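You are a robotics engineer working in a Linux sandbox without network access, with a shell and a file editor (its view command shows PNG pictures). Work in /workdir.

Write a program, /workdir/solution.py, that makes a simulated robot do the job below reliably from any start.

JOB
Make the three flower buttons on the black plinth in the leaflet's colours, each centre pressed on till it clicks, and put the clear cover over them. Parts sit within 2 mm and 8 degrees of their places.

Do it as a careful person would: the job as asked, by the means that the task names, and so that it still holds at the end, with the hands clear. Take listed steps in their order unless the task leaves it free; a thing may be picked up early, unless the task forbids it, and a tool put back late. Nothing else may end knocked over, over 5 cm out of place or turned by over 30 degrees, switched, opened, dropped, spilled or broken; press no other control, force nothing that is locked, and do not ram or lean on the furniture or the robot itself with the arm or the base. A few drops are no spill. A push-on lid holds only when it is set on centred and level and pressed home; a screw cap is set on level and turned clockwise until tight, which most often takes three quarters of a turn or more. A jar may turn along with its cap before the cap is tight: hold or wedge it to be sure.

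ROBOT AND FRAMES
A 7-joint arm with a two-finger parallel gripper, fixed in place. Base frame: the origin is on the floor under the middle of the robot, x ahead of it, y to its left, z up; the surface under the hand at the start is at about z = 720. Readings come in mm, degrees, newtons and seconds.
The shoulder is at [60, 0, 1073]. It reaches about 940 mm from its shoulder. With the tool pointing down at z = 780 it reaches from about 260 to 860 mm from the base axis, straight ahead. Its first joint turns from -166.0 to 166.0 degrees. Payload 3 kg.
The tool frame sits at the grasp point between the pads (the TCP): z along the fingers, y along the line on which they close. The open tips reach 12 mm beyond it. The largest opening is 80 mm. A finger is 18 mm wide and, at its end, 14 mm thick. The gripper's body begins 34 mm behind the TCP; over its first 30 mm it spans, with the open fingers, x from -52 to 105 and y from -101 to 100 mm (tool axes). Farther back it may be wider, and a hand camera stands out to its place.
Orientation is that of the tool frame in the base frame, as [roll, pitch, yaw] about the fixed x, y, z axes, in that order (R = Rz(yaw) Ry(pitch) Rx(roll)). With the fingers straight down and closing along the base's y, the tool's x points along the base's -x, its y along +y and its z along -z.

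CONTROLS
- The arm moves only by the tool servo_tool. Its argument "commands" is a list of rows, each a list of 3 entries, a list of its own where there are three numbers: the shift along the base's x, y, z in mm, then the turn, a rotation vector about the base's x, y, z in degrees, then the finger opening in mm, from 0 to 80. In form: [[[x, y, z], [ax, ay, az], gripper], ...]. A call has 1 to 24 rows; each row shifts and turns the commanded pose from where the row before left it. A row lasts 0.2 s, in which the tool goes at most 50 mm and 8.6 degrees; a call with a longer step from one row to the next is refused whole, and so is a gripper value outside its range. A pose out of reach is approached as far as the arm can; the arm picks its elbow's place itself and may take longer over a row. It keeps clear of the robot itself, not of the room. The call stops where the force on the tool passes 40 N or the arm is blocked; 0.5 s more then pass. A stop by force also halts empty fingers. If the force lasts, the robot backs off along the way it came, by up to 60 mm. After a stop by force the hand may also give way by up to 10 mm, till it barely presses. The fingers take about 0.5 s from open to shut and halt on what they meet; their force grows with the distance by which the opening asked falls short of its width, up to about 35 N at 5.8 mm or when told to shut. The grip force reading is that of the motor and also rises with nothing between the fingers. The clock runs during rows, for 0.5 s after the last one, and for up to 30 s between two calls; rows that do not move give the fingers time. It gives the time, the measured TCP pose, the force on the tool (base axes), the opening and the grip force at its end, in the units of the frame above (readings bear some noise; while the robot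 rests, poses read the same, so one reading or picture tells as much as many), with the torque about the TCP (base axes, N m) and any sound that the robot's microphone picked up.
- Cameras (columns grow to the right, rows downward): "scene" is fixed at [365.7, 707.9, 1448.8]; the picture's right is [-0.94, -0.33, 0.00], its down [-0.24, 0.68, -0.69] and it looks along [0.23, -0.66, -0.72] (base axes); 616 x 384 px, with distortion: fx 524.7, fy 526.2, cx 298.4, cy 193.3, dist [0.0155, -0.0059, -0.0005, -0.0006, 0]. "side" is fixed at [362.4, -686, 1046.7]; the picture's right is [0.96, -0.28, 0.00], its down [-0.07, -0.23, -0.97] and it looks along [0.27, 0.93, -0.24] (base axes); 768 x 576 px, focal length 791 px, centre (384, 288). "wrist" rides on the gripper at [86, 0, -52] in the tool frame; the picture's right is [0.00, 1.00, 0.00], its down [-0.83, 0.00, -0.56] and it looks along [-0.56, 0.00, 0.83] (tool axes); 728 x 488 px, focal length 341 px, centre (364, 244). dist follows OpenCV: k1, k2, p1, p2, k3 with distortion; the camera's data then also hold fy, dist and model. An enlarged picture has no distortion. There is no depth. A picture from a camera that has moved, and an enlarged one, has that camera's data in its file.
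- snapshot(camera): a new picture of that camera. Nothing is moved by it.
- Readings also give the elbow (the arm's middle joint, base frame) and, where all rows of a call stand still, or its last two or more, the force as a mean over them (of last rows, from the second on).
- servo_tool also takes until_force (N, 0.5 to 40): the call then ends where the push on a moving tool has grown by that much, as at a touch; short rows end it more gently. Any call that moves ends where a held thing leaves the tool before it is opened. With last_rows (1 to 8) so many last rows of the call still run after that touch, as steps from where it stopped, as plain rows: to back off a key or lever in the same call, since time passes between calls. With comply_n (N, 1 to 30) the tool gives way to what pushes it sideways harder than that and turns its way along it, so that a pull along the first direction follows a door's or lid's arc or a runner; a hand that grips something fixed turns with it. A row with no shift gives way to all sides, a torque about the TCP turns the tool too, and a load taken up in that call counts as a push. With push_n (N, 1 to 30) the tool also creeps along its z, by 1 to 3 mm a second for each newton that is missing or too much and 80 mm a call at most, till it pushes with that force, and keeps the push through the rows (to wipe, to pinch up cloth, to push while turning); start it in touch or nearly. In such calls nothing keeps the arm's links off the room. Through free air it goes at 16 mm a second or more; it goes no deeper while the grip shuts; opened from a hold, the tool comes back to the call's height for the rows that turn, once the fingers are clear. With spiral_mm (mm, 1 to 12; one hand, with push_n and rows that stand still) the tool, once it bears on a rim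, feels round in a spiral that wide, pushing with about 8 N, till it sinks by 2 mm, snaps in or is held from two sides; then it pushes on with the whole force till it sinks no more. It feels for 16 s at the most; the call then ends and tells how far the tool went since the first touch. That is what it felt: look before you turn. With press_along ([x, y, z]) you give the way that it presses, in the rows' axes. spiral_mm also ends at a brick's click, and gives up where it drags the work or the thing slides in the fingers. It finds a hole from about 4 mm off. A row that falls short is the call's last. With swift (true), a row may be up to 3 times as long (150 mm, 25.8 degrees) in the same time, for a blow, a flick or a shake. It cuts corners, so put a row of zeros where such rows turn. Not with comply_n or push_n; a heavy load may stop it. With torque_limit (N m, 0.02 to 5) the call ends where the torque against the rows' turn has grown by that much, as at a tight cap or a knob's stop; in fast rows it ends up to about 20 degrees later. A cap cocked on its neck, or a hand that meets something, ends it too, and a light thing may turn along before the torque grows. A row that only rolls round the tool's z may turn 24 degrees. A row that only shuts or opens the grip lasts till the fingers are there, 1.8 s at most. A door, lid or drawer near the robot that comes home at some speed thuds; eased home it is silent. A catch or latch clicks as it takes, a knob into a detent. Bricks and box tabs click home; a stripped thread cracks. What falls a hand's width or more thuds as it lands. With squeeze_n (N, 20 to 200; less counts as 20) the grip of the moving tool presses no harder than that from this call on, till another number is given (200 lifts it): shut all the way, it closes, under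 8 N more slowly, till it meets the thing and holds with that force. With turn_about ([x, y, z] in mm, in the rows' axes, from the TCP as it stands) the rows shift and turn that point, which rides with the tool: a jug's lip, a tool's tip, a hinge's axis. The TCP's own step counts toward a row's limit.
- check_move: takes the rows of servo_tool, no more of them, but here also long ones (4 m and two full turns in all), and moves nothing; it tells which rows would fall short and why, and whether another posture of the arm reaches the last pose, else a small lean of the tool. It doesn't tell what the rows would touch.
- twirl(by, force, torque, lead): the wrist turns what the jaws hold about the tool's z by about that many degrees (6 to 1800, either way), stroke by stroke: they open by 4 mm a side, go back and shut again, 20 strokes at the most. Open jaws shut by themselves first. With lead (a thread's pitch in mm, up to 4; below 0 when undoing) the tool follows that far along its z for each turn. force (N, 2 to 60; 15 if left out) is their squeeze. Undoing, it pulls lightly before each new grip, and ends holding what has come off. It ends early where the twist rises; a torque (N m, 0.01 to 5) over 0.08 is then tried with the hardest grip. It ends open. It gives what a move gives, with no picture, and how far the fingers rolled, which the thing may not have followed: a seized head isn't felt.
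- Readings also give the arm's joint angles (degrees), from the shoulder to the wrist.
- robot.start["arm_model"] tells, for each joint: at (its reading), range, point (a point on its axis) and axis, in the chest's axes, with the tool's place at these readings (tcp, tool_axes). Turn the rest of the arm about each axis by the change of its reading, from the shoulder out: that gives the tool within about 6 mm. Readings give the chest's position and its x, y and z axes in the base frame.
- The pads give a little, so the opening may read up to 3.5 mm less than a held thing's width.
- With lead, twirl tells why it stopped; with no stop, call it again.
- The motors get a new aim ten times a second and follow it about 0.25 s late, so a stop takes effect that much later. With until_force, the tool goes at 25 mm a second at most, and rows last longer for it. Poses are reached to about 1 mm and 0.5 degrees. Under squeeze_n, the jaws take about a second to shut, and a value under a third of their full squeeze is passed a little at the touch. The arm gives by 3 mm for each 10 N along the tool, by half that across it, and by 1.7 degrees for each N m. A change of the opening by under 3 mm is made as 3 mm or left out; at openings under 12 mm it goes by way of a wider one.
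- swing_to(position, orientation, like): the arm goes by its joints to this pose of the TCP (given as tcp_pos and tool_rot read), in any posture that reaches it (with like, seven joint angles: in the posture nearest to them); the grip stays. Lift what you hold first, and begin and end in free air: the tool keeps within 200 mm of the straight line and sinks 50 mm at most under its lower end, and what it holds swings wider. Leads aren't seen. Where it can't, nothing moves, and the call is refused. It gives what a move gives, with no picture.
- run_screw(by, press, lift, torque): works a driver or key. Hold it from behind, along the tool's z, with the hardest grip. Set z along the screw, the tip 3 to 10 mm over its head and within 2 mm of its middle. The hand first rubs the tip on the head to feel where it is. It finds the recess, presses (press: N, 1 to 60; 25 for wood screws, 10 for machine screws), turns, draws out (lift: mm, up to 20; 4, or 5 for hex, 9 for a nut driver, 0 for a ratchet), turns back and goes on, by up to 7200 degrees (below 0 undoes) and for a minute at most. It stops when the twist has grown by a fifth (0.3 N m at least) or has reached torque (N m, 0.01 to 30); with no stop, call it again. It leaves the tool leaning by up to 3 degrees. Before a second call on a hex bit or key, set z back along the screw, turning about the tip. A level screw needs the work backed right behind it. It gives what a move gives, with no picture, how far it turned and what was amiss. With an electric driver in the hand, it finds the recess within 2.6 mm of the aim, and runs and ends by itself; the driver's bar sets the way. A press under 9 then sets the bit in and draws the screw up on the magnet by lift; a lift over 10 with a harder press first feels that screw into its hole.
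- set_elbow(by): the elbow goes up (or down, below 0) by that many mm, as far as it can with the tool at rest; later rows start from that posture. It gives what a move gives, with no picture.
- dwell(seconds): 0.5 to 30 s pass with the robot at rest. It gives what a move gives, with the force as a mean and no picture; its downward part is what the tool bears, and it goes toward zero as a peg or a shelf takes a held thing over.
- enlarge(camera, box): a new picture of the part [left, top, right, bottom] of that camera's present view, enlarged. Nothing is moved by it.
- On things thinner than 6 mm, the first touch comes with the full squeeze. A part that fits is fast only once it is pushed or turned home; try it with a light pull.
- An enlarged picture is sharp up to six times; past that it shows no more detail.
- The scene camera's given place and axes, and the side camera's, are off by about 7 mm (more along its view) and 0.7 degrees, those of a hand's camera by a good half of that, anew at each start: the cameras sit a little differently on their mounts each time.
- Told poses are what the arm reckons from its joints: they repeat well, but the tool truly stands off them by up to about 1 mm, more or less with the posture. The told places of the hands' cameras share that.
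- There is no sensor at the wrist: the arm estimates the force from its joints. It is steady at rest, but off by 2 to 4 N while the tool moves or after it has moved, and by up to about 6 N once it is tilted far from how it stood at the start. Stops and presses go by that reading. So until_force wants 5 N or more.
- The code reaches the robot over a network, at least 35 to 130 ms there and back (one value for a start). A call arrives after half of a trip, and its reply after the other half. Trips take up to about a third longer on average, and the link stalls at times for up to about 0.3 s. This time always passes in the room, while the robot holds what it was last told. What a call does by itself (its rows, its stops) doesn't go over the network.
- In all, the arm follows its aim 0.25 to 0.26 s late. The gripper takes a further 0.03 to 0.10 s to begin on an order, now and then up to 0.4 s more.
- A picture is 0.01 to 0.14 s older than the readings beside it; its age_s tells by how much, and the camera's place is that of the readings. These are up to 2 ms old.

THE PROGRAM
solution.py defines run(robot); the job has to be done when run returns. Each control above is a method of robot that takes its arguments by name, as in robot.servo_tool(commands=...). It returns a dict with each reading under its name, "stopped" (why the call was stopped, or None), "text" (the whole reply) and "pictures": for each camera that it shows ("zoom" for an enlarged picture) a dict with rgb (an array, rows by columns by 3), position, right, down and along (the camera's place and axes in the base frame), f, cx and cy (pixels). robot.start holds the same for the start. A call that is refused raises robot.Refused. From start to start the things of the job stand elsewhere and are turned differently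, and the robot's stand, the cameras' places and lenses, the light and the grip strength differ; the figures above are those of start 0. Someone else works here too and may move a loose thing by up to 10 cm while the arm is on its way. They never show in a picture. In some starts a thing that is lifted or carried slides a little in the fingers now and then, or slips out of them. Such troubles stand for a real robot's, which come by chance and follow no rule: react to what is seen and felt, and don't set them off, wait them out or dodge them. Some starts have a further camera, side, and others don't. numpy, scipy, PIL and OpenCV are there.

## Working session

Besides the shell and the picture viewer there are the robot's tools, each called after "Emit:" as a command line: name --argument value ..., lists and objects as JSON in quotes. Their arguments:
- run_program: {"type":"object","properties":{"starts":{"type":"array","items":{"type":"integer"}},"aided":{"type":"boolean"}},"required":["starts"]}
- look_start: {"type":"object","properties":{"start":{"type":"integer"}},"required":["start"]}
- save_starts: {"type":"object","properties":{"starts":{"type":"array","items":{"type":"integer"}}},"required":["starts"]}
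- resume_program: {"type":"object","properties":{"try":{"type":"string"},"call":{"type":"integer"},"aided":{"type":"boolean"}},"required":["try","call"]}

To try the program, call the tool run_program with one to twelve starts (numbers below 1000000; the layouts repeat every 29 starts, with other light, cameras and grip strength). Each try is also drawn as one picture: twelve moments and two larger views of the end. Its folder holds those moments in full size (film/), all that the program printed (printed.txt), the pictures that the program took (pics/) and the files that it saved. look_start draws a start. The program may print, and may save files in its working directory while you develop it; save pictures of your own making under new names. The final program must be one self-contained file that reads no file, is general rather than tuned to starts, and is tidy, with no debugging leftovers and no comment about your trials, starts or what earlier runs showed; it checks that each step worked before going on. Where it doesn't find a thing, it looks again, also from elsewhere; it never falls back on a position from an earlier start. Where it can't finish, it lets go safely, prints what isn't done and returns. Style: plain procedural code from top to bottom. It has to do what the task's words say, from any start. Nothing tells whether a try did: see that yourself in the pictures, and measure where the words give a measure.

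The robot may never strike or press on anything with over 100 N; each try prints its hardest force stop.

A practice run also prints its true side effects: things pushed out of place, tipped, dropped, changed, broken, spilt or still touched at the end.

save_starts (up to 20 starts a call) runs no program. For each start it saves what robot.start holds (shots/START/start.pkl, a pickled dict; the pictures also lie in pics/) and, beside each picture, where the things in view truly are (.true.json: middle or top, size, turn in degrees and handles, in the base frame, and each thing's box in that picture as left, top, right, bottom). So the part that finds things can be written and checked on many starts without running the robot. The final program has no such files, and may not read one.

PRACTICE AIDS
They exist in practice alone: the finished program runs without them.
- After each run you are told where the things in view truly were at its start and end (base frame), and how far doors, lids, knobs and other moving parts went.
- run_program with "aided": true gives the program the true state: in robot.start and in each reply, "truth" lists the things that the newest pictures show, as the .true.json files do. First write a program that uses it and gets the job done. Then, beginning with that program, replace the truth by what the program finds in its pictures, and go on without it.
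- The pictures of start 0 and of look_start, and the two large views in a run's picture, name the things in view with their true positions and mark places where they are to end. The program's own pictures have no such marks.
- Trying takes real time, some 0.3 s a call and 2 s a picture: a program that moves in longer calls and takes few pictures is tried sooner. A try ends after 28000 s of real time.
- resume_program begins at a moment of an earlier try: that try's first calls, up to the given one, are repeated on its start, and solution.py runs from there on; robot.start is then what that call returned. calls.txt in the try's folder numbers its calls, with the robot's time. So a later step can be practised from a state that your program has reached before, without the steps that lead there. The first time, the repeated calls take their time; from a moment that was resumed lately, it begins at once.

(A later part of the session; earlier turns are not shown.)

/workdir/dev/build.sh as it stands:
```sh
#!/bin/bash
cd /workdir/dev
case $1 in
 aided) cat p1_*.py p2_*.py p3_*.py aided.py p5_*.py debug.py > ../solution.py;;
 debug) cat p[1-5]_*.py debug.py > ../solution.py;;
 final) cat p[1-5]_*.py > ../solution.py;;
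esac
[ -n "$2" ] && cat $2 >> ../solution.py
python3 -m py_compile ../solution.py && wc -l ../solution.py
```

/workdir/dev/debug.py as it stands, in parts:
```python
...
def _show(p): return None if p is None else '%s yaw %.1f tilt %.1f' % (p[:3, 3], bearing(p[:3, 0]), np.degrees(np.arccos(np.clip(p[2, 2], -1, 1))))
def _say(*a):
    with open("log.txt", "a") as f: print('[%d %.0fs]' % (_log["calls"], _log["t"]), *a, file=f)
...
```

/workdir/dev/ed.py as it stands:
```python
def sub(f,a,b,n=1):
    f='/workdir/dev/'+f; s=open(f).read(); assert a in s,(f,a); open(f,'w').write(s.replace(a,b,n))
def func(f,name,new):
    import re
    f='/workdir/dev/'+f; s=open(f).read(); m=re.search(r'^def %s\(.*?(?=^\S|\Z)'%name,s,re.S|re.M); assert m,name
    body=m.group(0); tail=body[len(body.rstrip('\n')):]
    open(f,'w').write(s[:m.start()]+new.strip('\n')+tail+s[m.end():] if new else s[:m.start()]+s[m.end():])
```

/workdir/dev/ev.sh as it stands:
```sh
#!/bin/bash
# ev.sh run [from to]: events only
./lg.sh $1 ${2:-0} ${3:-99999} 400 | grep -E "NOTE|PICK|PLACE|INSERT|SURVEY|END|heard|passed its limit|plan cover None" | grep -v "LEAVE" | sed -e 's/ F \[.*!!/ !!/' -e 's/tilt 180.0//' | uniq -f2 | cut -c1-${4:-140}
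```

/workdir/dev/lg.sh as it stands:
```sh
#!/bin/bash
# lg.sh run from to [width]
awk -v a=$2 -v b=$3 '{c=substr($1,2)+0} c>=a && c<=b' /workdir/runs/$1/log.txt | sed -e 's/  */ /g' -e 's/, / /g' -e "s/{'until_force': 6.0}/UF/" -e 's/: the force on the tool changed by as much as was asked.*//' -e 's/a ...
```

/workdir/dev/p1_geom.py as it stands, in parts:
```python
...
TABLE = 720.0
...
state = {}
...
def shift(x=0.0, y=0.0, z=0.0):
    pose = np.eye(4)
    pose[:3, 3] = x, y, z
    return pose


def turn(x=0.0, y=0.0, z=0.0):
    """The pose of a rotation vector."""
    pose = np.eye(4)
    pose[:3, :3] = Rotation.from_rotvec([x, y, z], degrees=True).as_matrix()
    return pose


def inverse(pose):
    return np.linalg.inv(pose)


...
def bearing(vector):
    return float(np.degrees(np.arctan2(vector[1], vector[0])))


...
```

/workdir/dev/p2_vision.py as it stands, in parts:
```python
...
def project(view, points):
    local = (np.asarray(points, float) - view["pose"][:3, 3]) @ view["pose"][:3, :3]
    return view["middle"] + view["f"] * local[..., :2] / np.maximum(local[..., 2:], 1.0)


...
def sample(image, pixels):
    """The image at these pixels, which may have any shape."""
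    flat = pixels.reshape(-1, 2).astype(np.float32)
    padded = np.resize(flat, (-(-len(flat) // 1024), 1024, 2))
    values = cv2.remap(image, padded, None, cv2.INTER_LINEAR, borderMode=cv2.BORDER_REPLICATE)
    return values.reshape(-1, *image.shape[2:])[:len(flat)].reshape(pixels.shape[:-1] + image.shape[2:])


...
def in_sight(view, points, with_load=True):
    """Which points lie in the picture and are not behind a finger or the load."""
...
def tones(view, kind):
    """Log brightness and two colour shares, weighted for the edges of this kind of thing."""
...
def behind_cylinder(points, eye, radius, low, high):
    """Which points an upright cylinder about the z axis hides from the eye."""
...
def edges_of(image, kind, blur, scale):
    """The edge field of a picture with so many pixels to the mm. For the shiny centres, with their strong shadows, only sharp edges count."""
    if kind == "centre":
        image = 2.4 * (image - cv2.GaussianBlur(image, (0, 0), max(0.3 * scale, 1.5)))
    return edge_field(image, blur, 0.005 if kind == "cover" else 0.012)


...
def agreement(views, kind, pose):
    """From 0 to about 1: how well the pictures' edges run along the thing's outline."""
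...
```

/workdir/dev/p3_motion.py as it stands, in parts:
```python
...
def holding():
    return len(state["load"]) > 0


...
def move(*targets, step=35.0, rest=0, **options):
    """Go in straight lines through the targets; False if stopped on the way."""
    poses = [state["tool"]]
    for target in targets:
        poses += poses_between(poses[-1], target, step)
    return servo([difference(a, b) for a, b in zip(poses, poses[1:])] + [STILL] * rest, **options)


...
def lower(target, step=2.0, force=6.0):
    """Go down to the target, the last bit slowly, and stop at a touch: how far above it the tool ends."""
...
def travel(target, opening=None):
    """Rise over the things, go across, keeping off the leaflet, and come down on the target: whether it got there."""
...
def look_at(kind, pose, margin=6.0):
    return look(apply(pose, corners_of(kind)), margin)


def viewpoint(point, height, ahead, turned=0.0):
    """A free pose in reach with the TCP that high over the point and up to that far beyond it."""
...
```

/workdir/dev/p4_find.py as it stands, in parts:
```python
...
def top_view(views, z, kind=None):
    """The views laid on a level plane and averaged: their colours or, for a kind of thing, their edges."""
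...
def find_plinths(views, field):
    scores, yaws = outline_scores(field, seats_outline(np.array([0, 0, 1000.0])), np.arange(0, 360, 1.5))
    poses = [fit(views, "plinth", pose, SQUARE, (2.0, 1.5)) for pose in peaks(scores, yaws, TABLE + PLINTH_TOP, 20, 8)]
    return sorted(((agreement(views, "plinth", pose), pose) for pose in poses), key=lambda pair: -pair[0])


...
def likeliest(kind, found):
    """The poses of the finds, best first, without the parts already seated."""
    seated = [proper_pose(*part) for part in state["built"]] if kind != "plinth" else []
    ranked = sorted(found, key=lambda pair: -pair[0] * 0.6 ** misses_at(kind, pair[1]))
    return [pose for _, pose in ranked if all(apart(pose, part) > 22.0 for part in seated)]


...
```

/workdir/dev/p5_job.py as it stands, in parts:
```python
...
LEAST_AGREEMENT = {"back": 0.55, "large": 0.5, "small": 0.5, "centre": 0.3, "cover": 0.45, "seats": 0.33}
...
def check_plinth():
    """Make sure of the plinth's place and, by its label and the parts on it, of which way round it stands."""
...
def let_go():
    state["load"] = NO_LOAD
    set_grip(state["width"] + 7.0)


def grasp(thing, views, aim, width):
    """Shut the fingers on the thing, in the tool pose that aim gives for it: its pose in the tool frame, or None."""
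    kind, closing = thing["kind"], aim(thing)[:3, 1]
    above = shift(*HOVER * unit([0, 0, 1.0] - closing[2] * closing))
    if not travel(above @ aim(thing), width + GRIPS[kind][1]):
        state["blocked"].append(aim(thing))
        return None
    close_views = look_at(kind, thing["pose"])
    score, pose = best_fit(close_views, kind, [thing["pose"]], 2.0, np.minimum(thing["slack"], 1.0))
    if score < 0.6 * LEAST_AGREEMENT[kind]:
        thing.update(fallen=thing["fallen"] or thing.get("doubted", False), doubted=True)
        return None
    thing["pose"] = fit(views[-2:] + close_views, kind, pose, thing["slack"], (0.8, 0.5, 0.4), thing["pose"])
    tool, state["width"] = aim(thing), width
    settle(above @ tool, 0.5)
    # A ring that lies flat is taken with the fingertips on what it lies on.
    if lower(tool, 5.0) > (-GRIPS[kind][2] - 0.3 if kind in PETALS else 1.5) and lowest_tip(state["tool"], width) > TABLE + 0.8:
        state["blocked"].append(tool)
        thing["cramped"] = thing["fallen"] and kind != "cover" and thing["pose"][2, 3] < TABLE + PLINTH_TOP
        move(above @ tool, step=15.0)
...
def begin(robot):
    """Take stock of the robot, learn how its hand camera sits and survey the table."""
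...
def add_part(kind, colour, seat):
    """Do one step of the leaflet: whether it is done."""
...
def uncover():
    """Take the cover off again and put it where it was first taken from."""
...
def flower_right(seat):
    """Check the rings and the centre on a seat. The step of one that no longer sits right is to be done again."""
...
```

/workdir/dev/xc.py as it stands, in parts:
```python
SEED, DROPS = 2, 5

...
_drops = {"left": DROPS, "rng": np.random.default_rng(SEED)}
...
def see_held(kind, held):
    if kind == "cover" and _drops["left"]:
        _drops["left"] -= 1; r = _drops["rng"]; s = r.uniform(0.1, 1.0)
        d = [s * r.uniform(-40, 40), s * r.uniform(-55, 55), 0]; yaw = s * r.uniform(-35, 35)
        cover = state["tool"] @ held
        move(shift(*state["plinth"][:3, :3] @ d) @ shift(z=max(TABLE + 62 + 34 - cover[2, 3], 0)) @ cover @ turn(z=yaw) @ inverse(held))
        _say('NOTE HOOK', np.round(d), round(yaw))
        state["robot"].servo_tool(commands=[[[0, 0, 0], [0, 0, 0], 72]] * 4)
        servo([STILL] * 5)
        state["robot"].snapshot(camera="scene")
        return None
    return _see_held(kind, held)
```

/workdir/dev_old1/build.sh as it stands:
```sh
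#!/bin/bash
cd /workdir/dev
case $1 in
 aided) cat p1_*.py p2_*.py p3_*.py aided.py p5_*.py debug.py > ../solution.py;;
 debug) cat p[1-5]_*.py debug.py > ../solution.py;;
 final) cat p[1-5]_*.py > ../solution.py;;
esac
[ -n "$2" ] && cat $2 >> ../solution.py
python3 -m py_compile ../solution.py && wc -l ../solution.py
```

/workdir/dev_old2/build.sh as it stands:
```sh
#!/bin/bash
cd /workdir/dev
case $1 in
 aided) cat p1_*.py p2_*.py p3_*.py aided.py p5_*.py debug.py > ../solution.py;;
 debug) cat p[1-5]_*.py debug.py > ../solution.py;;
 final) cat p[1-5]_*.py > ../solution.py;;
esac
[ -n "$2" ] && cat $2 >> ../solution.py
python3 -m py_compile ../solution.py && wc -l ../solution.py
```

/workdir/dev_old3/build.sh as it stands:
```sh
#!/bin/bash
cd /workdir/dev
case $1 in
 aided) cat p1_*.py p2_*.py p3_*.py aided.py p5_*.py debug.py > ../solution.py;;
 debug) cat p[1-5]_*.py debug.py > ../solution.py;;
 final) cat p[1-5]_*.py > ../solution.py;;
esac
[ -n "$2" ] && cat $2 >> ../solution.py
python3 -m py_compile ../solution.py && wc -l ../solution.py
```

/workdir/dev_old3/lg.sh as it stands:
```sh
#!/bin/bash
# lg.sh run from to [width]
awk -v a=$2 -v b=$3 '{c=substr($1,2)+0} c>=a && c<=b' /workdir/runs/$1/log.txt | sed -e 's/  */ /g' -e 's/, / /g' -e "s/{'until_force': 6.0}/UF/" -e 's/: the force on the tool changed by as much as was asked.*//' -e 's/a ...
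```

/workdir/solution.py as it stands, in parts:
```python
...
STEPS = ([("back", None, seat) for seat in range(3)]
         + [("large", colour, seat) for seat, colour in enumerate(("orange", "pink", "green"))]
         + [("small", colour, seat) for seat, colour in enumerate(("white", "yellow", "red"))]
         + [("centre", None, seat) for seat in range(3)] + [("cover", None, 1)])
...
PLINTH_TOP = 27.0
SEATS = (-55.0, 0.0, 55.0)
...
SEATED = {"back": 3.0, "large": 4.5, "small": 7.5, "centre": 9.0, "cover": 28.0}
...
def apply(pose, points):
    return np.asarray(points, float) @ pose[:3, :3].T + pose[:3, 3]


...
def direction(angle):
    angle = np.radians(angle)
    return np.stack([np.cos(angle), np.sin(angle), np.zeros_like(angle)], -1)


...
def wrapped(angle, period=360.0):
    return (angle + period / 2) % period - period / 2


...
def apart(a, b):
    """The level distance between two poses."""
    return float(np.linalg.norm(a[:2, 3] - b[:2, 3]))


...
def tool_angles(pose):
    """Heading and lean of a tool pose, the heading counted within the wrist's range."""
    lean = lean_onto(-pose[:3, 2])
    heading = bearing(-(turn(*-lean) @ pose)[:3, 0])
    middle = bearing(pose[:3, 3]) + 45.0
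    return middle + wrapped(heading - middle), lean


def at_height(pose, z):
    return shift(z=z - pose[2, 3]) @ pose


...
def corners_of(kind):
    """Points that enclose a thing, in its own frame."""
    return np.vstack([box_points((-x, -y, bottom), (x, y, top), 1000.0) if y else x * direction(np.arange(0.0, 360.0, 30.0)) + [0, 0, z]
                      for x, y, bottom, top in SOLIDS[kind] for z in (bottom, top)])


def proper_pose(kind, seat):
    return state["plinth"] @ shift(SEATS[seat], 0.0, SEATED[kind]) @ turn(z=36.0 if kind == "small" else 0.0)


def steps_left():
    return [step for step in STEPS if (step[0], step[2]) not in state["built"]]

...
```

```bash
cd /workdir/dev && ./ev.sh 057_start84 0 999 150 | head -40
```

```text
[18 1263s] SURVEY plinth [664.66 45.2 748.27] yaw 5.8 tilt 0.0 False [('c' 751 -34)]
[37 1299s] NOTE INSP-cover
[51 1318s] SURVEY plinth [663.95 45.04 747.1 ] yaw 6.2 tilt 0.0 True [('c' 366 408)]
[53 1333s] NOTE INSP-cover
[80 1432s] NOTE SEARCH- cover [366. 408. 754.] yaw 90.0 tilt 0.0 TRUE [([665.0 44.0 757.0] -174.0 0)]
[95 1476s] SURVEY plinth [663.95 45.04 747.1 ] yaw 6.2 tilt 0.0 True [('c' 357 526)]
[97 1492s] NOTE INSP-cover
[124 1590s] NOTE SEARCH- cover [357. 526. 754.] yaw 90.0 tilt 0.0 TRUE [([665.0 44.0 757.0] -174.0 0)]
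[139 1630s] SURVEY plinth [663.95 45.04 747.1 ] yaw 6.2 tilt 0.0 True [('c' 306 414)]
[141 1645s] NOTE INSP-cover
[168 1739s] NOTE SEARCH- cover [306. 414. 754.] yaw 90.0 tilt 0.0 TRUE [([665.0 44.0 757.0] -174.0 0)]
[181 1773s] SURVEY plinth [663.95 45.04 747.1 ] yaw 6.2 tilt 0.0 True [('c' 304 493)]
[183 1788s] NOTE INSP-cover
[210 1898s] NOTE SEARCH- cover [304. 493. 754.] yaw 90.0 tilt 0.0 TRUE [([665.0 44.0 757.0] -174.0 0)]
[227 1952s] SURVEY plinth [663.95 45.04 747.1 ] yaw 6.2 tilt 0.0 True [('c' 289 486)]
[230 1969s] NOTE INSP-cover
[257 2081s] NOTE SEARCH- cover [289. 486. 754.] yaw 90.0 tilt 0.0 TRUE [([665.0 44.0 757.0] -174.0 0)]
[272 2136s] SURVEY plinth [663.95 45.04 747.1 ] yaw 6.2 tilt 0.0 True [('c' 357 493)]
[285 2188s] NOTE SEARCH+ cover [665.8 43.27 773.28] yaw 6.2 tilt 3.8 TRUE [([665.0 44.0 757.0] -174.0 0)]
[285 2188s] NOTE FINISH+ cover
[300 2220s] END done 13 cpu 481
```

```bash
cd /workdir/dev && python3 - <<'E'
s=open('xc.py').read()
a=s.index('        _drops["left"] -= 1'); b=s.index('        state["robot"].servo_tool(commands=[[[0, 0, 0], [0, 0, 0], 72]]')
s=s[:a]+'''        _drops["left"] -= 1
        cover = state["tool"] @ held
        move(shift(z=60) @ state["tool"])
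        goal = shift(*state["plinth"][:2, 3] + [-20, 130], TABLE + 95) @ turn(z=bearing(cover[:3, 0])) @ turn(x=(-1) ** _drops["left"] * 50.0)
        move(shift(z=60) @ goal @ inverse(held)); lower(shift(z=-50) @ goal @ inverse(held))
        _say('NOTE HOOK', _show(state["tool"] @ held))
'''+s[b:].replace('72]]','80]]')
open('xs.py','w').write(s.replace('SEED, DROPS = 2, 5','SEED, DROPS = 2, 3'))
E
./build.sh debug xs.py
```

```text
1989 ../solution.py
```

Emit:
resume_program --try "045_start84" --call 332 --aided true

```text
start 84: the program ran to its end; ended at 828 s after 187 calls; force stops 0; side effects: none; picture: runs/058_start84/film.png
truly, at the start (base frame, mm): sample plinth middle [664.0, 45.0, 733.0], turned 6.0 degrees; button back middle [791.0, 144.0, 730.0], turned -88.0 degrees; large orange petal ring middle [696.0, 367.0, 742.0], turned -103.0 degrees; small white petal ring middle [755.0, 283.0, 742.0], turned -72.0 degrees; button back middle [746.0, -90.0, 730.0], turned 50.0 degrees; large pink petal ring middle [770.0, 351.0, 742.0], turned -86.0 degrees; small yellow petal ring middle [609.0, 316.0, 742.0], turned -55.0 degrees; button back middle [918.0, -27.0, 730.0], turned -1.0 degrees; large green petal ring middle [624.0, 384.0, 742.0], turned -69.0 degrees; small red petal ring middle [682.0, 300.0, 742.0], turned -38.0 degrees; clear cover middle [862.0, 178.0, 737.0], turned -97.0 degrees; button centre middle [853.0, 6.0, 725.0], turned 129.0 degrees; button centre middle [623.0, -74.0, 725.0], turned -28.0 degrees; button centre middle [739.0, 182.0, 725.0], turned 49.0 degrees; peg board middle [689.0, 335.0, 733.0], turned -103.0 degrees
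truly, at the end (base frame, mm): sample plinth middle [664.0, 45.0, 733.0], turned 6.0 degrees; large orange petal ring middle [609.0, 39.0, 751.0], turned -137.0 degrees; small white petal ring middle [610.0, 39.0, 754.0], turned -101.0 degrees; large pink petal ring middle [665.0, 43.0, 751.0], turned -64.0 degrees; small yellow petal ring middle [664.0, 43.0, 754.0], turned -100.0 degrees; large green petal ring middle [719.0, 50.0, 751.0], turned -66.0 degrees; small red petal ring middle [719.0, 51.0, 754.0], turned -30.0 degrees; clear cover middle [665.0, 45.0, 757.0], turned -174.0 degrees; button centre middle [719.0, 51.0, 761.0], turned 87.0 degrees; button centre middle [664.0, 44.0, 761.0], turned -18.0 degrees; button centre middle [610.0, 39.0, 761.0], turned 36.0 degrees; parts rail middle [765.0, -45.0, 729.0], turned 0.0 degrees; green sieve middle [680.0, -207.0, 734.0], turned -81.0 degrees; peg board middle [689.0, 336.0, 733.0], turned -103.0 degrees; sieve lid middle [800.0, -207.0, 737.0], turned -90.0 degrees; orange sieve middle [680.0, -327.0, 734.0], turned -96.0 degrees
```

```bash
cd /workdir/dev && ./ev.sh 058_start84 0 999 150 | head -40
```

```text
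[18 463s] SURVEY plinth [664.84 45.45 748.28] yaw 6.0 tilt 0.0 False [('c' 863 178)]
[37 500s] plan cover None
[43 510s] PICK cover None None
[52 523s] PICK cover None [-11.94 0. 1.61] yaw 180.0 
[60 543s] NOTE HOOK [646.42 175.57 787.81] yaw 6.5 tilt 49.5
[62 546s] NOTE LOST [('cover' None 1)] [644.36 188.33 777.34]
[65 549s] PLACE cover None 1 False
[79 588s] NOTE SEARCH+ cover [642.77 192.89 753.03] yaw 10.4 tilt 4.6 TRUE [([642.0 194.0 737.0] -170.0 0)]
[84 615s] PICK cover None [-11.66 0. 2.1 ] yaw -180.0 
[93 636s] NOTE HOOK [645.56 175.64 772.43] yaw 6.1 tilt 49.9
[95 639s] NOTE LOST [('cover' None 1)] [646.93 162.71 761.48]
[98 642s] PLACE cover None 1 False
[112 682s] NOTE SEARCH+ cover [644.01 145.51 752.89] yaw 6.5 tilt 4.7 TRUE [([643.0 146.0 737.0] -174.0 0)]
[117 713s] PICK cover None [-11.45 0. 2.25] yaw 180.0 
[125 731s] NOTE HOOK [645.63 175.02 788.04] yaw 5.6 tilt 49.5
[127 734s] NOTE LOST [('cover' None 1)] [644.51 188.18 777.17]
[130 737s] PLACE cover None 1 False
[144 777s] NOTE SEARCH+ cover [638.61 204.76 752.91] yaw 8.5 tilt 4.3 TRUE [([638.0 205.0 737.0] -172.0 0)]
[150 807s] PICK cover None [-12.3 0. 2.19] yaw -180.0 
[157 815s] INSERT cover True off [0.6 0.7 0.48] F [ 1.2 -1.2 3.9]
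[160 818s] PLACE cover None 1 True
[175 828s] END done 13 cpu 127
```

```bash
cd /workdir/dev && sed -i 's/\* 50.0)/* 72.0)/; s/lower(shift(z=-50) @ goal/lower(shift(z=0) @ goal/; s/\[-20, 130\], TABLE + 95/[-60, 140], TABLE + 100/' xs.py && ./build.sh debug xs.py
```

```text
1989 ../solution.py
```

Emit:
resume_program --try "045_start84" --call 332 --aided true

```text
start 84: the program ran to its end; ended at 826 s after 190 calls; force stops 0; side effects: none; picture: runs/059_start84/film.png
truly, at the start (base frame, mm): sample plinth middle [664.0, 45.0, 733.0], turned 6.0 degrees; button back middle [791.0, 144.0, 730.0], turned -88.0 degrees; large orange petal ring middle [696.0, 367.0, 742.0], turned -103.0 degrees; small white petal ring middle [755.0, 283.0, 742.0], turned -72.0 degrees; button back middle [746.0, -90.0, 730.0], turned 50.0 degrees; large pink petal ring middle [770.0, 351.0, 742.0], turned -86.0 degrees; small yellow petal ring middle [609.0, 316.0, 742.0], turned -55.0 degrees; button back middle [918.0, -27.0, 730.0], turned -1.0 degrees; large green petal ring middle [624.0, 384.0, 742.0], turned -69.0 degrees; small red petal ring middle [682.0, 300.0, 742.0], turned -38.0 degrees; clear cover middle [862.0, 178.0, 737.0], turned -97.0 degrees; button centre middle [853.0, 6.0, 725.0], turned 129.0 degrees; button centre middle [623.0, -74.0, 725.0], turned -28.0 degrees; button centre middle [739.0, 182.0, 725.0], turned 49.0 degrees; peg board middle [689.0, 335.0, 733.0], turned -103.0 degrees
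truly, at the end (base frame, mm): sample plinth middle [664.0, 45.0, 733.0], turned 6.0 degrees; large orange petal ring middle [609.0, 39.0, 751.0], turned -137.0 degrees; small white petal ring middle [610.0, 39.0, 754.0], turned -101.0 degrees; large pink petal ring middle [664.0, 44.0, 751.0], turned -64.0 degrees; small yellow petal ring middle [664.0, 45.0, 754.0], turned -100.0 degrees; large green petal ring middle [719.0, 50.0, 751.0], turned -66.0 degrees; small red petal ring middle [719.0, 51.0, 754.0], turned -30.0 degrees; clear cover middle [665.0, 46.0, 757.0], turned -174.0 degrees; button centre middle [719.0, 51.0, 761.0], turned 87.0 degrees; button centre middle [664.0, 45.0, 761.0], turned -18.0 degrees; button centre middle [610.0, 39.0, 761.0], turned 36.0 degrees; parts rail middle [765.0, -45.0, 729.0], turned 0.0 degrees; green sieve middle [680.0, -207.0, 734.0], turned -81.0 degrees; peg board middle [689.0, 335.0, 733.0], turned -103.0 degrees; sieve lid middle [800.0, -207.0, 737.0], turned -90.0 degrees; orange sieve middle [680.0, -327.0, 734.0], turned -96.0 degrees
```

```bash
cd /workdir/dev && ./ev.sh 059_start84 50 999 150 | head -40
```

```text
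[50 521s] PICK cover None [-11.69 0. 1.76] yaw -180.0 
[58 539s] NOTE HOOK [605.74 185.45 819.36] yaw 6.3 tilt 72.2
[60 542s] NOTE LOST [('cover' None 1)] [603.86 201.54 814.06]
[63 545s] PLACE cover None 1 False
[77 585s] NOTE SEARCH+ cover [606.78 234.81 753.32] yaw 172.1 tilt 0.9 TRUE [([606.0 235.0 737.0] 172.0 0)]
[83 615s] PICK cover None [-12.8 0. 2.06] yaw -0.0 
[91 631s] NOTE HOOK [603.45 185.98 819.46] yaw -174.5 tilt 72.0
[93 635s] NOTE LOST [('cover' None 1)] [601.8 202.07 814.21]
[96 638s] PLACE cover None 1 False
[110 678s] NOTE SEARCH+ cover [599.98 234.6 752.27] yaw 177.8 tilt 4.1 TRUE [([600.0 235.0 737.0] 178.0 0)]
[117 708s] PICK cover None [-11.65 0. 2.53] yaw -0.0 
[125 724s] NOTE HOOK [606.02 185.12 817.6 ] yaw -174.5 tilt 72.2
[127 728s] NOTE LOST [('cover' None 1)] [607.41 169. 813.31]
[130 731s] PLACE cover None 1 False
[144 772s] NOTE SEARCH+ cover [605.55 136.93 753.08] yaw 15.7 tilt 4.3 TRUE [([604.0 138.0 737.0] -164.0 0)]
[150 802s] PICK cover None [-11.79 -0. 2.11] yaw 180.0 
[160 813s] INSERT cover True off [0.33 0.87 1.04] F [-1.2 -1.3 4.4]
[163 816s] PLACE cover None 1 True
[178 826s] END done 13 cpu 127
```

```bash
cd /workdir/dev && cp bak56/p*.py .; ./build.sh final && python3 - <<'E'
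import ast,re,builtins,collections
src=open('/workdir/solution.py').read(); t=ast.parse(src)
top=[]
for n in t.body:
    if isinstance(n,ast.FunctionDef): top.append(n.name)
    elif isinstance(n,ast.Assign): top+=[x.id for tg in n.targets for x in ast.walk(tg) if isinstance(x,ast.Name)]
    elif isinstance(n,(ast.Import,ast.ImportFrom)): top+=[(a.asname or a.name).split('.')[0] for a in n.names]
loads=collections.Counter(x.id for x in ast.walk(t) if isinstance(x,ast.Name) and isinstance(x.ctx,ast.Load))
print('unused top:',[n for n in top if not loads[n]],'dups:',[n for n,c in collections.Counter(top).items() if c>1])
for f in t.body:
    if isinstance(f,ast.FunctionDef):
        st={x.id for x in ast.walk(f) if isinstance(x,ast.Name) and isinstance(x.ctx,ast.Store)}|{a.arg for g in ast.walk(f) if isinstance(g,(ast.FunctionDef,ast.Lambda)) for a in g.args.args+g.args.kwonlyargs+[v for v in (g.args.vararg,g.args.kwarg) if v]}|{g.name for g in ast.walk(f) if isinstance(g,ast.FunctionDef) and g is not f}
        ld={x.id for x in ast.walk(f) if isinstance(x,ast.Name) and isinstance(x.ctx,ast.Load)}
        u=st-ld-{'_'}; d=ld-st-set(top)-set(dir(builtins))
        if u or d: print(f.name,'unused',u,'undefined',d)
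keys=collections.Counter(re.findall(r'state\["([^"]+)"\]',src)); print({k:c for k,c in keys.items() if c<2})
print('longest',max(map(len,src.split('\n'))),'over 140:',sum(len(l)>140 for l in src.split('\n')))
print(re.findall(r'\bopen\(|print\(|truth|sleep|try:|except.*',src))
E
sed -n 1,60p ../solution.py; grep -n "^\s*#" ../solution.py | grep -v "\-\-\-\-" | cut -c1-170
```

```text
1859 ../solution.py
unused top: [] dups: []
fingers_outline unused {'eye'} undefined set()
{'joints': 1, 'dropped': 1}
longest 151 over 140: 9
['try:', 'except state["robot"].Refused:', 'print(']
"""Make three flower buttons on the plinth as the leaflet shows and put the clear cover over them.

Lengths are in mm and angles in degrees. A pose is a 4 x 4 matrix into the base frame.
"""
import re
from itertools import combinations, product

import cv2
import numpy as np
from scipy import fft
from scipy.ndimage import distance_transform_edt, gaussian_filter1d
from scipy.optimize import least_squares
from scipy.spatial.transform import Rotation

TABLE = 720.0

# The leaflet's steps in their order: kind of part, colour and seat.
STEPS = ([("back", None, seat) for seat in range(3)]
         + [("large", colour, seat) for seat, colour in enumerate(("orange", "pink", "green"))]
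         + [("small", colour, seat) for seat, colour in enumerate(("white", "yellow", "red"))]
         + [("centre", None, seat) for seat in range(3)] + [("cover", None, 1)])

# The plinth's frame: origin in the mouth of the middle hole, x along the row, the label on the -y side.
PLINTH_TOP = 27.0
SEATS = (-55.0, 0.0, 55.0)
STEP = (83.5, 24.5, 6.0)
BASE = (100.0, 40.0)
HOLE_RADIUS = 5.6

# A back's origin is the middle of its disc's upper face, a ring's its middle (a petal along x),
# a centre's the middle of its underside and the cover's the middle of its top.
DISC_RADIUS, POST_RADIUS, POST_HEIGHT, BACK_FOOT = 12.0, 3.5, 11.0, 9.0
DISC_PROFILE, SHANK_PROFILE = ((12.0, 0.0), (12.0, -2.0), (11.0, -3.0)), ((4.8, -3.0), (4.8, -7.5), (3.3, -9.0))
POST_PROFILE = ((3.5, 0.0), (3.5, 9.3), (2.5, 11.0))
TIPPED = 38.0
IVORY = (0.006, 0.035)
HUES = {"large": {"orange": 45.0, "pink": -25.0, "green": 160.0}, "small": {"yellow": 80.0, "red": 0.0}}
PETALS = {"large": (12.35, 8.65), "small": (8.9, 6.1)}
RING_ON_PEG = 22.2
CENTRE_PROFILE = ((7.5, 0.0), (7.5, 6.0), (7.3, 7.24), (6.74, 8.35), (5.85, 9.24), (4.74, 9.8), (3.5, 10.0))
SOCKET_RADIUS = 4.4
COVER, ROUNDING, WALL = (87.5, 28.5, 34.0), 2.5, 3.0
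LEAFLET_LEAN, LEAFLET_HALF = 30.0, 210

# The height of each part's origin over the plinth's when it is seated.
SEATED = {"back": 3.0, "large": 4.5, "small": 7.5, "centre": 9.0, "cover": 28.0}

# Per kind its solids: half length and half width (no width where it is round), bottom and top.
SOLIDS = {"back": [(DISC_RADIUS, 0, -2, 0), (POST_RADIUS, 0, 0, POST_HEIGHT), (4.8, 0, -BACK_FOOT, -2)],
          "large": [(21, 0, -1.5, 1.5)], "small": [(15, 0, -1.5, 1.5)], "centre": [(7.5, 0, 0, 10)],
          "cover": [(COVER[0], COVER[1], -COVER[2], 0)],
          "plinth": [(BASE[0], BASE[1], -PLINTH_TOP, -STEP[2]), (STEP[0], STEP[1], -STEP[2], 0)]}

TIP = 12.0
FINGER_EDGES = (((9, 40, -5.9), (9, 48, -5.9)), ((9, 40, 9), (9, 54, 9)), ((9, 49.2, -6), (9, 49.2, 9)),
                ((9, 54.15, -6), (9, 54.15, 9)), ((-9, 40, -6), (-9, 47.5, -6)), ((9, 39.9, -6), (2.5, 39.9, -6)),
                ((-2.5, 39.9, -6), (-9, 39.9, -6)), ((9, 55.6, -6), (9, 66.6, -22)), ((9, 48, -6), (9, 58.5, -22)))
SHOULDER = np.array([60.0, 0.0, 1073.0])

state = {}
17:# The leaflet's steps in their order: kind of part, colour and seat.
23:# The plinth's frame: origin in the mouth of the middle hole, x along the row, the label on the -y side.
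30:# A back's origin is the middle of its disc's upper face, a ring's its middle (a petal along x),
31:# a centre's the middle of its underside and the cover's the middle of its top.
45:# The height of each part's origin over the plinth's when it is seated.
48:# Per kind its solids: half length and half width (no width where it is round), bottom and top.
269:# Each gives, in the thing's frame and for an eye in that frame, rows of:
270:# a point on an edge, the edge's direction, and +1, -1 or 0 where its left is brighter, darker or either.
425:# How far a fit may move a thing: when it stands square on the table, when its height and tilt are about known,
426:# when its tilt is, when neither is, and when the fit only makes up for the error of one view.
954:    # Another sheet may stand in the same row, so only a strip without print on each side counts as free.
1150:# Poses to look from: bearing against the table's middle, distance, height and heading against the bearing.
1284:    # A picture is exposed for what it shows, so a white ring may burn out unless it fills the picture.
1384:# Per kind: the width between the pads, how much wider they come in, and the fingertips' level in the part's frame.
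1403:    # With a leaning tool, the low centre is only reached by the pads' lower corner.
1491:    # A ring that lies flat is taken with the fingertips on what it lies on.
1541:# At the last pitch the hand camera keeps the part off the table. Only a ring, which has to pass the upright, is let go so.
1619:# Per kind: how far over its seat it first meets its guide, and the height over the plinth that the fingertips keep there.
1644:    # The fingers hide a ring's sides, so its distance from the camera is better known from where it was taken.
1765:        # Under a centre the other ring may turn along, so this one is turned no farther than need be.grep: warning: stray \ before -
grep: warning: stray \ before -
grep: warning: stray \ before -
```

```bash
cd /workdir/dev && cat p3_motion.py; awk 'length>140 {print FILENAME":"FNR": "$0}' p[1-5]_*.py
```

```text
# ---------------------------------------------------------------- what the hand must keep clear of

BODY_POINTS = np.vstack([
    box_points((-22, -102, -60), (22, 102, -34), 12.0), box_points((-32, -110, -105), (32, 104, -60), 20.0),
    box_points((-53, -22, -102), (-32, 22, -56), 15.0), box_points((-62, -62, -240), (62, 62, -105), 30.0),
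    apply(shift(90, 0, -62) @ turn(y=-34.0), box_points((-15, -15, -13), (13, 15, 13), 10.0))])
NO_LOAD = np.zeros((0, 3))


def finger_points(opening):
    return np.vstack([box_points(low, high, 4.0) for low, high in finger_boxes(opening)])


def distance_to(points, kind, pose):
    """The least distance of the points from a thing, below 0 inside it."""
    local = apply(inverse(pose), points)
    least = np.inf
    for half_x, half_y, bottom, top in SOLIDS[kind]:
        level = abs(local[:, :2]) - [half_x, half_y] if half_y else np.hypot(*local[:, :2].T)[:, None] - half_x
        beyond = np.c_[level, abs(local[:, 2] - (top + bottom) / 2) - (top - bottom) / 2]
        least = (np.linalg.norm(np.maximum(beyond, 0), axis=1) + np.minimum(beyond.max(1), 0)).min(initial=least)
    return least


def leaflet_gaps(points):
    """Each point's distance from the leaflets, below 0 behind them."""
    leaflet = state["leaflet"]
    if leaflet is None:
        return np.full(len(points), 1000.0)
    local = apply(inverse(leaflet["pose"]), points)
    beside = np.interp(local[:, 0], leaflet["sideways"], leaflet["bare"])
    return np.where(beside > 3.0, np.hypot(np.maximum(local[:, 2], 0.0), beside - 3.0), local[:, 2])


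def leaflet_gap(tool):
    """The distance of the hand and its load from the leaflets."""
    return leaflet_gaps(apply(tool, np.vstack([BODY_POINTS, finger_boxes(80.0).reshape(-1, 3), state["load"]]))).min()


def obstacles():
    """Kind and pose of all that is known to stand on the table."""
    seated = [(kind, proper_pose(kind, seat)) for kind, seat in state["built"]]
    return [("plinth", state["plinth"])] + seated + [(thing["kind"], thing["pose"]) for thing in state["things"]]


def clearance(tool, opening, work):
    """The hand's least distance from its surroundings. The fingers may meet what lies at the work's pose, and touch down."""
    body, fingers = apply(tool, BODY_POINTS), apply(tool, finger_points(opening))
    least = min(leaflet_gaps(np.vstack([body, fingers])).min() - 2.0, body[:, 2].min() - TABLE)
    body = body[body[:, 2] < TABLE + 80.0]
    for kind, pose in obstacles():
        free = kind != "plinth" and apart(pose, work) < 6.0
        least = min(least, distance_to(body if free else np.vstack([body, fingers + [0, 0, 4.0 * (kind == "plinth")]]), kind, pose))
    return least


def spare_reach(tool):
    """By how much the arm could stretch farther in this pose."""
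    flange = tool[:3, 3] - 207.0 * tool[:3, 2] - SHOULDER
    along = flange @ tool[:3, 2]
    return 719.0 - np.hypot(along, np.sqrt(flange @ flange - along ** 2) - 88.0)


def awkwardness(tool):
    """A cost for wrist headings far from the natural one; infinite out of reach."""
    heading = tool_angles(tool)[0] - bearing(tool[:3, 3])
    if not -92.0 <= heading <= 190.0 or spare_reach(tool) < 4.0:
        return np.inf
    return abs(heading) / 90.0 + max(12.0 - spare_reach(tool), 0.0) / 4.0


# ---------------------------------------------------------------- moving

OVER_THE_SHOULDER = ((-380, 250, 1200, 10), (-380, -50, 1200, 30), (-60, -150, 1330, 30), (200, -150, 1330, 15), (450, 0, 1150, 0))
STILL = np.zeros(6)


def holding():
    return len(state["load"]) > 0


def note(reply):
    """Keep the readings of a reply, where a load was lost and which centres were heard to snap on or pop off; True if it was not stopped."""
    tool = shift(*reply["tcp_pos"])
    tool[:3, :3] = Rotation.from_euler("xyz", reply["tool_rot"], degrees=True).as_matrix()
    state.update(tool=tool, opening=reply["opening"], force=np.array(reply["ft_force"], float), joints=reply["joint angles"])
    if holding() and (reply["opening"] < state["width"] - 5.5 or "left the tool" in (reply.get("stopped") or "")):
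        state.update(dropped=apply(tool, state["load"]).mean(0), load=NO_LOAD)
    for sound in re.findall(r"\b(?:snap|click|pop)", " ".join(line for line in reply["text"].splitlines() if line.startswith("heard"))):
        seat = {min(range(len(SEATS)), key=lambda seat: apart(tool, proper_pose("centre", seat)))}
        state["clicked"] = state["clicked"] - seat if sound == "pop" else state["clicked"] | seat
    return not reply.get("stopped")


def rows_of(changes):
    return [[[float(v) for v in change[:3]], [float(v) for v in change[3:]], float(state["grip"])] for change in changes]


def servo(changes, **options):
    """Send rows of (shift, turn); False if they were stopped."""
    rows = rows_of(changes)
    return all(note(state["robot"].servo_tool(commands=rows[first:first + 24], **options)) for first in range(0, len(rows), 24))


def poses_between(start, end, step, turn_step=7.5):
    (heading, lean), (last_heading, last_lean) = tool_angles(start), tool_angles(end)
    way = end[:3, 3] - start[:3, 3]
    angle = np.hypot(last_heading - heading, np.linalg.norm(last_lean - lean))
    count = int(np.ceil(max(np.linalg.norm(way) / step, angle / turn_step, 1.0)))
    return [tool_pose(start[:3, 3] + t * way, heading + t * (last_heading - heading), lean + t * (last_lean - lean))
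            for t in np.arange(1, count + 1) / count]


def move(*targets, step=35.0, rest=0, **options):
    """Go in straight lines through the targets; False if stopped on the way."""
    poses = [state["tool"]]
    for target in targets:
        poses += poses_between(poses[-1], target, step)
    return servo([difference(a, b) for a, b in zip(poses, poses[1:])] + [STILL] * rest, **options)


def rise(height, step=15.0, rest=0):
    return move(shift(z=height) @ state["tool"], step=step, rest=rest)


def settle(target, within=0.3):
    """Land on a target in free air. The arm skips tiny steps, so each correction rides on a small bob."""
    bob = np.array([0, 0, 2.5, 0, 0, 0])
    for attempt in range(8):
        miss = difference(state["tool"], target)
        if np.hypot(*miss[:2]) < within + 0.03 * attempt and abs(miss[2]) < 1.0 and np.linalg.norm(miss[3:]) < 0.6:
            return
        if np.linalg.norm(miss[:3]) > 10.0 or np.linalg.norm(miss[3:]) > 5.0 or not servo([bob + miss, -bob]):
            return


def lower(target, step=2.0, force=6.0):
    """Go down to the target, the last bit slowly, and stop at a touch: how far above it the tool ends."""
    way = difference(state["tool"], target)
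    length = max(np.linalg.norm(way[:3]), 1.0)
    marks = np.r_[np.linspace(0.0, max(length - 4.0, 0.0), int(length / step) + 1), np.linspace(max(length - 4.0, 0.0), length, 5)]
    servo([way * part / length for part in np.diff(marks) if part > 0.0], until_force=force)
    return state["tool"][2, 3] - target[2, 3]


def set_grip(opening):
    """Open or shut the fingers. Tips that rub on the table can stop them once."""
    state["grip"] = float(np.clip(opening, 0.0, 80.0))
    return servo([STILL] * 3) or servo([STILL] * 3)


def travel(target, opening=None):
    """Rise over the things, go across, keeping off the leaflet, and come down on the target: whether it got there."""
    if not holding():
        straighten()
    here, hand = state["tool"], np.vstack([BODY_POINTS, [0, 0, TIP], state["load"]])
    lowest = min(apply(pose, hand)[:, 2].min() - pose[2, 3] for pose in (here, target))
    height = max(TABLE + 62.0 - lowest, min(here[2, 3], target[2, 3]))
    start, end = (at_height(pose, max(pose[2, 3], height)) for pose in (here, target))
    across, needed = [end], min(12.0, leaflet_gap(start) - 1.0, leaflet_gap(end) - 1.0)
    for back in (30.0, 60.0, 90.0, 120.0):
        way = [start] + across
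        if min(leaflet_gap(pose) for a, b in zip(way, way[1:]) for pose in poses_between(a, b, 20.0)) >= needed:
            break
        across = [shift(*back * unit(state["leaflet"]["pose"][:3, 2] * [1, 1, 0])) @ pose for pose in (start, end)] + [end]
    if start[2, 3] > here[2, 3] + 3.0 and not move(start, step=20.0):
        return False
    if opening is not None and not holding():
        state["grip"] = opening
    return move(*across, target, rest=2) and np.linalg.norm(difference(state["tool"], target)) < 10.0


def reachable(*targets):
    poses = [state["tool"], *targets]
    reply = state["robot"].check_move(commands=rows_of([difference(a, b) for a, b in zip(poses, poses[1:])]))
    return "would fall short" not in reply


def swing(target):
    """Go to a pose in free air by the joints, into the arm's natural posture."""
    angles = Rotation.from_matrix(target[:3, :3]).as_euler("xyz", degrees=True)
    try:
        note(state["robot"].swing_to(position=target[:3, 3].tolist(), orientation=angles.tolist(),
                                     like=[bearing(target[:3, 3]), 0, 0, 130, 0, 50, 0]))
    except state["robot"].Refused:
        move(target)


def straighten():
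    """Leaning grips can leave the arm wound up or the wrist bent backward: draw back into free air and undo that."""
    tool, joints = state["tool"], state["joints"]
    side = bearing(tool[:3, 3])
    if abs(wrapped(joints[0] - side)) > 75.0 or joints[5] < 5.0:
        home = tool_pose(500.0 * direction(side) + [0, 0, TABLE + 280.0], side)
        move(at_height(tool, max(tool[2, 3], TABLE + 150.0)), shift(*home[:3, 3] - tool[:3, 3]) @ tool)
        swing(home)


def unwind(target):
    """Reach the first pose. An arm that begins behind the robot's mast has to come over the shoulder."""
    if state["tool"][0, 3] < 0 and not reachable(at_height(target, state["tool"][2, 3])):
        way = [state["tool"]] + [tool_pose(place, heading) for *place, heading in OVER_THE_SHOULDER]
        for start, end in zip(way, way[1:]):
            servo([difference(start, end) / 12] * 12)
    swing(target)


def look(points, margin):
    """The views (one or none) that the hand camera gives of these points, enlarged."""
    lens = state["lens"]
    pixels = project({**lens, "pose": state["tool"] @ state["camera"] @ state["mount"]}, points)
    distance = np.linalg.norm(np.mean(points, 0) - apply(state["tool"], state["camera"][:3, 3]))
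    size = np.array(lens["size"], float)
    low, high = pixels.min(0) - margin * lens["f"] / distance, pixels.max(0) + margin * lens["f"] / distance
    low, high = np.clip(low, 0, size), np.clip(high, 0, size)
    if (high - low < 6).any():
        return []
    half = size / 2 * np.clip(((high - low) / size).max(), 1 / 6, 1.0)
    middle = np.clip((low + high) / 2, half, size - half)
    box = [int(round(v)) for v in (*(middle - half), *(middle + half))]
    return [hand_view(state["robot"].enlarge(camera="wrist", box=box)["pictures"]["zoom"])]


def look_at(kind, pose, margin=6.0):
    return look(apply(pose, corners_of(kind)), margin)


def viewpoint(point, height, ahead, turned=0.0):
    """A free pose in reach with the TCP that high over the point and up to that far beyond it."""
    heading = bearing(point) + np.clip(45.0 + wrapped(turned - 45.0), -80.0, 170.0)
    pose = tool_pose(point + [0, 0, height] + ahead * direction(heading), heading)
    for _ in range(40):
        if spare_reach(pose) > 15.0 and leaflet_gap(pose) > 20.0:
            break
        pose = shift(*-6.0 * direction(bearing(point))) @ pose
    return pose


p2_vision.py:152:     return np.vstack([disc[~behind_cylinder(disc[:, :3], eye, radius + 0.5, root, end)], stub[abs(stub[:, 2] - root) > 0.2], other[~hidden]])
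p2_vision.py:268:     """The edge field of a picture with so many pixels to the mm. For the shiny centres, with their strong shadows, only sharp edges count."""
p3_motion.py:83:     """Keep the readings of a reply, where a load was lost and which centres were heard to snap on or pop off; True if it was not stopped."""
p4_find.py:233:     return [turn(z=spin) @ turn(*tilt * direction(way)) for tilt in tilts for way in range(0, 360, step if tilt % 180 else 360) for spin in spins]
p4_find.py:248:     fields = [edges_of(sample(tones(view, kind), project(view, plane)), kind, 1.2, 1.0 / cell) * in_sight(view, plane)[..., None] for view in views]
p4_find.py:271:     middles = [apply(other, corners_of(kind)).mean(0) for other in [pose] + [proper_pose(*part) for part in state["built"] if part[0] == kind]]
p4_find.py:372:     plinths = likeliest("plinth", find_plinths(views, top_view(views, TABLE + PLINTH_TOP + SEATED["back"] * bool(state["built"]), "plinth")))
p5_job.py:199:         blocked = sum(apart(tool, other) < 25.0 and abs(wrapped(heading - tool_angles(other)[0], 180.0)) < 20.0 for other in state["blocked"])
p5_job.py:235:         if agreement(look_at("cover", pose), "cover", pose) > 0.15 and move(shift(z=5.0) @ tool, step=10.0) and lower(shift(z=-5.0) @ tool, 1.0) > 1.0:
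```

```bash
cd /workdir/dev && sed -n 366,386p p4_find.py && python3 - <<'E'
exec(open('ed.py').read())
sub('p2_vision.py','''    return np.vstack([disc[~behind_cylinder(disc[:, :3], eye, radius + 0.5, root, end)], stub[abs(stub[:, 2] - root) > 0.2], other[~hidden]])
''','''    disc = disc[~behind_cylinder(disc[:, :3], eye, radius + 0.5, root, end)]
    return np.vstack([disc, stub[abs(stub[:, 2] - root) > 0.2], other[~hidden]])
''')
sub('p2_vision.py','For the shiny centres, with their strong shadows, only sharp edges count.','For the shiny centres only sharp edges count, not shadows.')
sub('p3_motion.py','Keep the readings of a reply, where a load was lost and which centres were heard to snap on or pop off; True if it was not stopped.',"Keep a reply's readings, where a load was lost and which centres were heard to snap on or pop off; True unless stopped.")
sub('p4_find.py','''    return [turn(z=spin) @ turn(*tilt * direction(way)) for tilt in tilts for way in range(0, 360, step if tilt % 180 else 360) for spin in spins]
''','''    leans = [turn(*tilt * direction(way)) for tilt in tilts for way in range(0, 360, step if tilt % 180 else 360)]
    return [turn(z=spin) @ lean for lean in leans for spin in spins]
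''')
sub('p4_find.py','''    fields = [edges_of(sample(tones(view, kind), project(view, plane)), kind, 1.2, 1.0 / cell) * in_sight(view, plane)[..., None] for view in views]
''','''    fields = [edges_of(sample(tones(view, kind), project(view, plane)), kind, 1.2, 1.0 / cell) * in_sight(view, plane)[..., None]
              for view in views]
''')
sub('p4_find.py','''    middles = [apply(other, corners_of(kind)).mean(0) for other in [pose] + [proper_pose(*part) for part in state["built"] if part[0] == kind]]
''','''    seated = [proper_pose(*part) for part in state["built"] if part[0] == kind]
    middles = [apply(other, corners_of(kind)).mean(0) for other in [pose] + seated]
''')
sub('p4_find.py','''    plinths = likeliest("plinth", find_plinths(views, top_view(views, TABLE + PLINTH_TOP + SEATED["back"] * bool(state["built"]), "plinth")))
''','''    plinth_top = TABLE + PLINTH_TOP + SEATED["back"] * bool(state["built"])
    plinths = likeliest("plinth", find_plinths(views, top_view(views, plinth_top, "plinth")))
''')
sub('p5_job.py','''        blocked = sum(apart(tool, other) < 25.0 and abs(wrapped(heading - tool_angles(other)[0], 180.0)) < 20.0 for other in state["blocked"])
''','''        blocked = sum(abs(wrapped(heading - tool_angles(other)[0], 180.0)) < 20.0 for other in state["blocked"] if apart(tool, other) < 25.0)
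''')
sub('p5_job.py','''        blocked = sum(abs(wrapped(heading - tool_angles(other)[0], 180.0)) < 20.0 for other in state["blocked"] if apart(tool, other) < 25.0)
''','''        near = [other for other in state["blocked"] if apart(tool, other) < 25.0]
        blocked = sum(abs(wrapped(heading - tool_angles(other)[0], 180.0)) < 20.0 for other in near)
''')
sub('p5_job.py','''        if agreement(look_at("cover", pose), "cover", pose) > 0.15 and move(shift(z=5.0) @ tool, step=10.0) and lower(shift(z=-5.0) @ tool, 1.0) > 1.0:
''','''        there = agreement(look_at("cover", pose), "cover", pose) > 0.15
        if there and move(shift(z=5.0) @ tool, step=10.0) and lower(shift(z=-5.0) @ tool, 1.0) > 1.0:
''')
sub('p5_job.py','''    if score < 0.6 * LEAST_AGREEMENT[kind]:
        thing.update(''','''    if score < 0.6 * LEAST_AGREEMENT[kind]:
        # Missed twice from close by, it lies in some other way.
        thing.update(''')
func('p5_job.py','run','''
def build():
    """Do the leaflet's steps in their order, going back to any that has not held."""
    for _ in range(len(STEPS) + 10):
        if not check_plinth():
            return
        kind, colour, seat = steps_left()[0]
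        if not all(flower_right(other) for other in {"centre": [seat], "cover": range(len(SEATS))}.get(kind, [])):
            continue
        if not add_part(kind, colour, seat):
            return
        state["built"].append((kind, seat))
        if kind == "cover":
            if all(flower_right(other) for other in range(len(SEATS))) or not steps_left():
                return
            uncover()


def withdraw():
    """Put down whatever is still held and take the hand clear."""
    if holding():
        lower(at_height(state["tool"], TABLE))
        let_go()
    travel(viewpoint(520.0 * direction(bearing(state["tool"][:3, 3])), TABLE + 220.0, 0.0), 80.0)


def run(robot):
    try:
        begin(robot)
        build()
    except robot.Refused as refusal:
        print("The robot refused a call:", refusal)
    withdraw()
    for kind, colour, seat in steps_left():
        print("Not done:", "the cover" if kind == "cover" else f"button {seat + 1}: {kind}" + (f" {colour} ring" if colour else ""))
''')
E
sed -n 143,154p p2_vision.py; ./build.sh final; awk 'length>140' ../solution.py | wc -l; mkdir -p bak60; cp p*.py bak60/
```

```text
def survey(views=None):
    """Look over the whole table for the plinth and for the parts that are still to be used."""
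    views = views or sweep()
    map_table(views)
    plinths = likeliest("plinth", find_plinths(views, top_view(views, TABLE + PLINTH_TOP + SEATED["back"] * bool(state["built"]), "plinth")))
    if plinths and not (state["plinth checked"] and agreement(views, "seats", state["plinth"]) > 0.5):
        state.update({"plinth": plinths[0], "plinth checked": False})
    wanted = [step[:2] for step in steps_left()[holding():]]
    field = top_view(views, TABLE + RING_ON_PEG, "large")
    found = {("back", None): likeliest("back", find_backs(top_view(views, TABLE + BACK_FOOT, "back")))[:wanted.count(("back", None))],
             ("cover", None): likeliest("cover", find_covers(top_view(views, TABLE + COVER[2], "cover")))}
    found["centre", None] = likeliest("centre", find_centres(top_view(views, TABLE + 5.0, "centre"), found["back", None]))
    for kind in {kind for kind, _ in wanted} & set(PETALS):
        for pose in likeliest(kind, find_rings(views, field, kind)):
            found.setdefault((kind, colour_of(views, kind, pose)), []).append(pose)
    state["things"] = [{"kind": kind, "colour": colour, "pose": found[kind, colour].pop(0), "fallen": False}
                       for kind, colour in wanted if found.get((kind, colour))]




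def back_aslant(eye):
    """Seen from the side or from below: the disc, the stub that points toward the eye and what shows of the other."""
    near, far = (POST_PROFILE, SHANK_PROFILE) if eye[2] > -1.0 else (SHANK_PROFILE, POST_PROFILE)
    (radius, root), end = near[0], near[-1][1]
    disc = np.vstack([silhouette(revolved(DISC_PROFILE), eye, 72), circle(*DISC_PROFILE[0 if eye[2] > -1.0 else -1], 60)])
    stub, other = np.vstack([silhouette(revolved(near), eye, 40), circle(*near[-1], 20)]), silhouette(revolved(far), eye, 40)
    hidden = behind_cylinder(other[:, :3], eye, DISC_RADIUS + 0.5, -3.0, 0.0) | (abs(other[:, 2] + 1.5) < 1.7)
    disc = disc[~behind_cylinder(disc[:, :3], eye, radius + 0.5, root, end)]
    return np.vstack([disc, stub[abs(stub[:, 2] - root) > 0.2], other[~hidden]])

1883 ../solution.py
0
```

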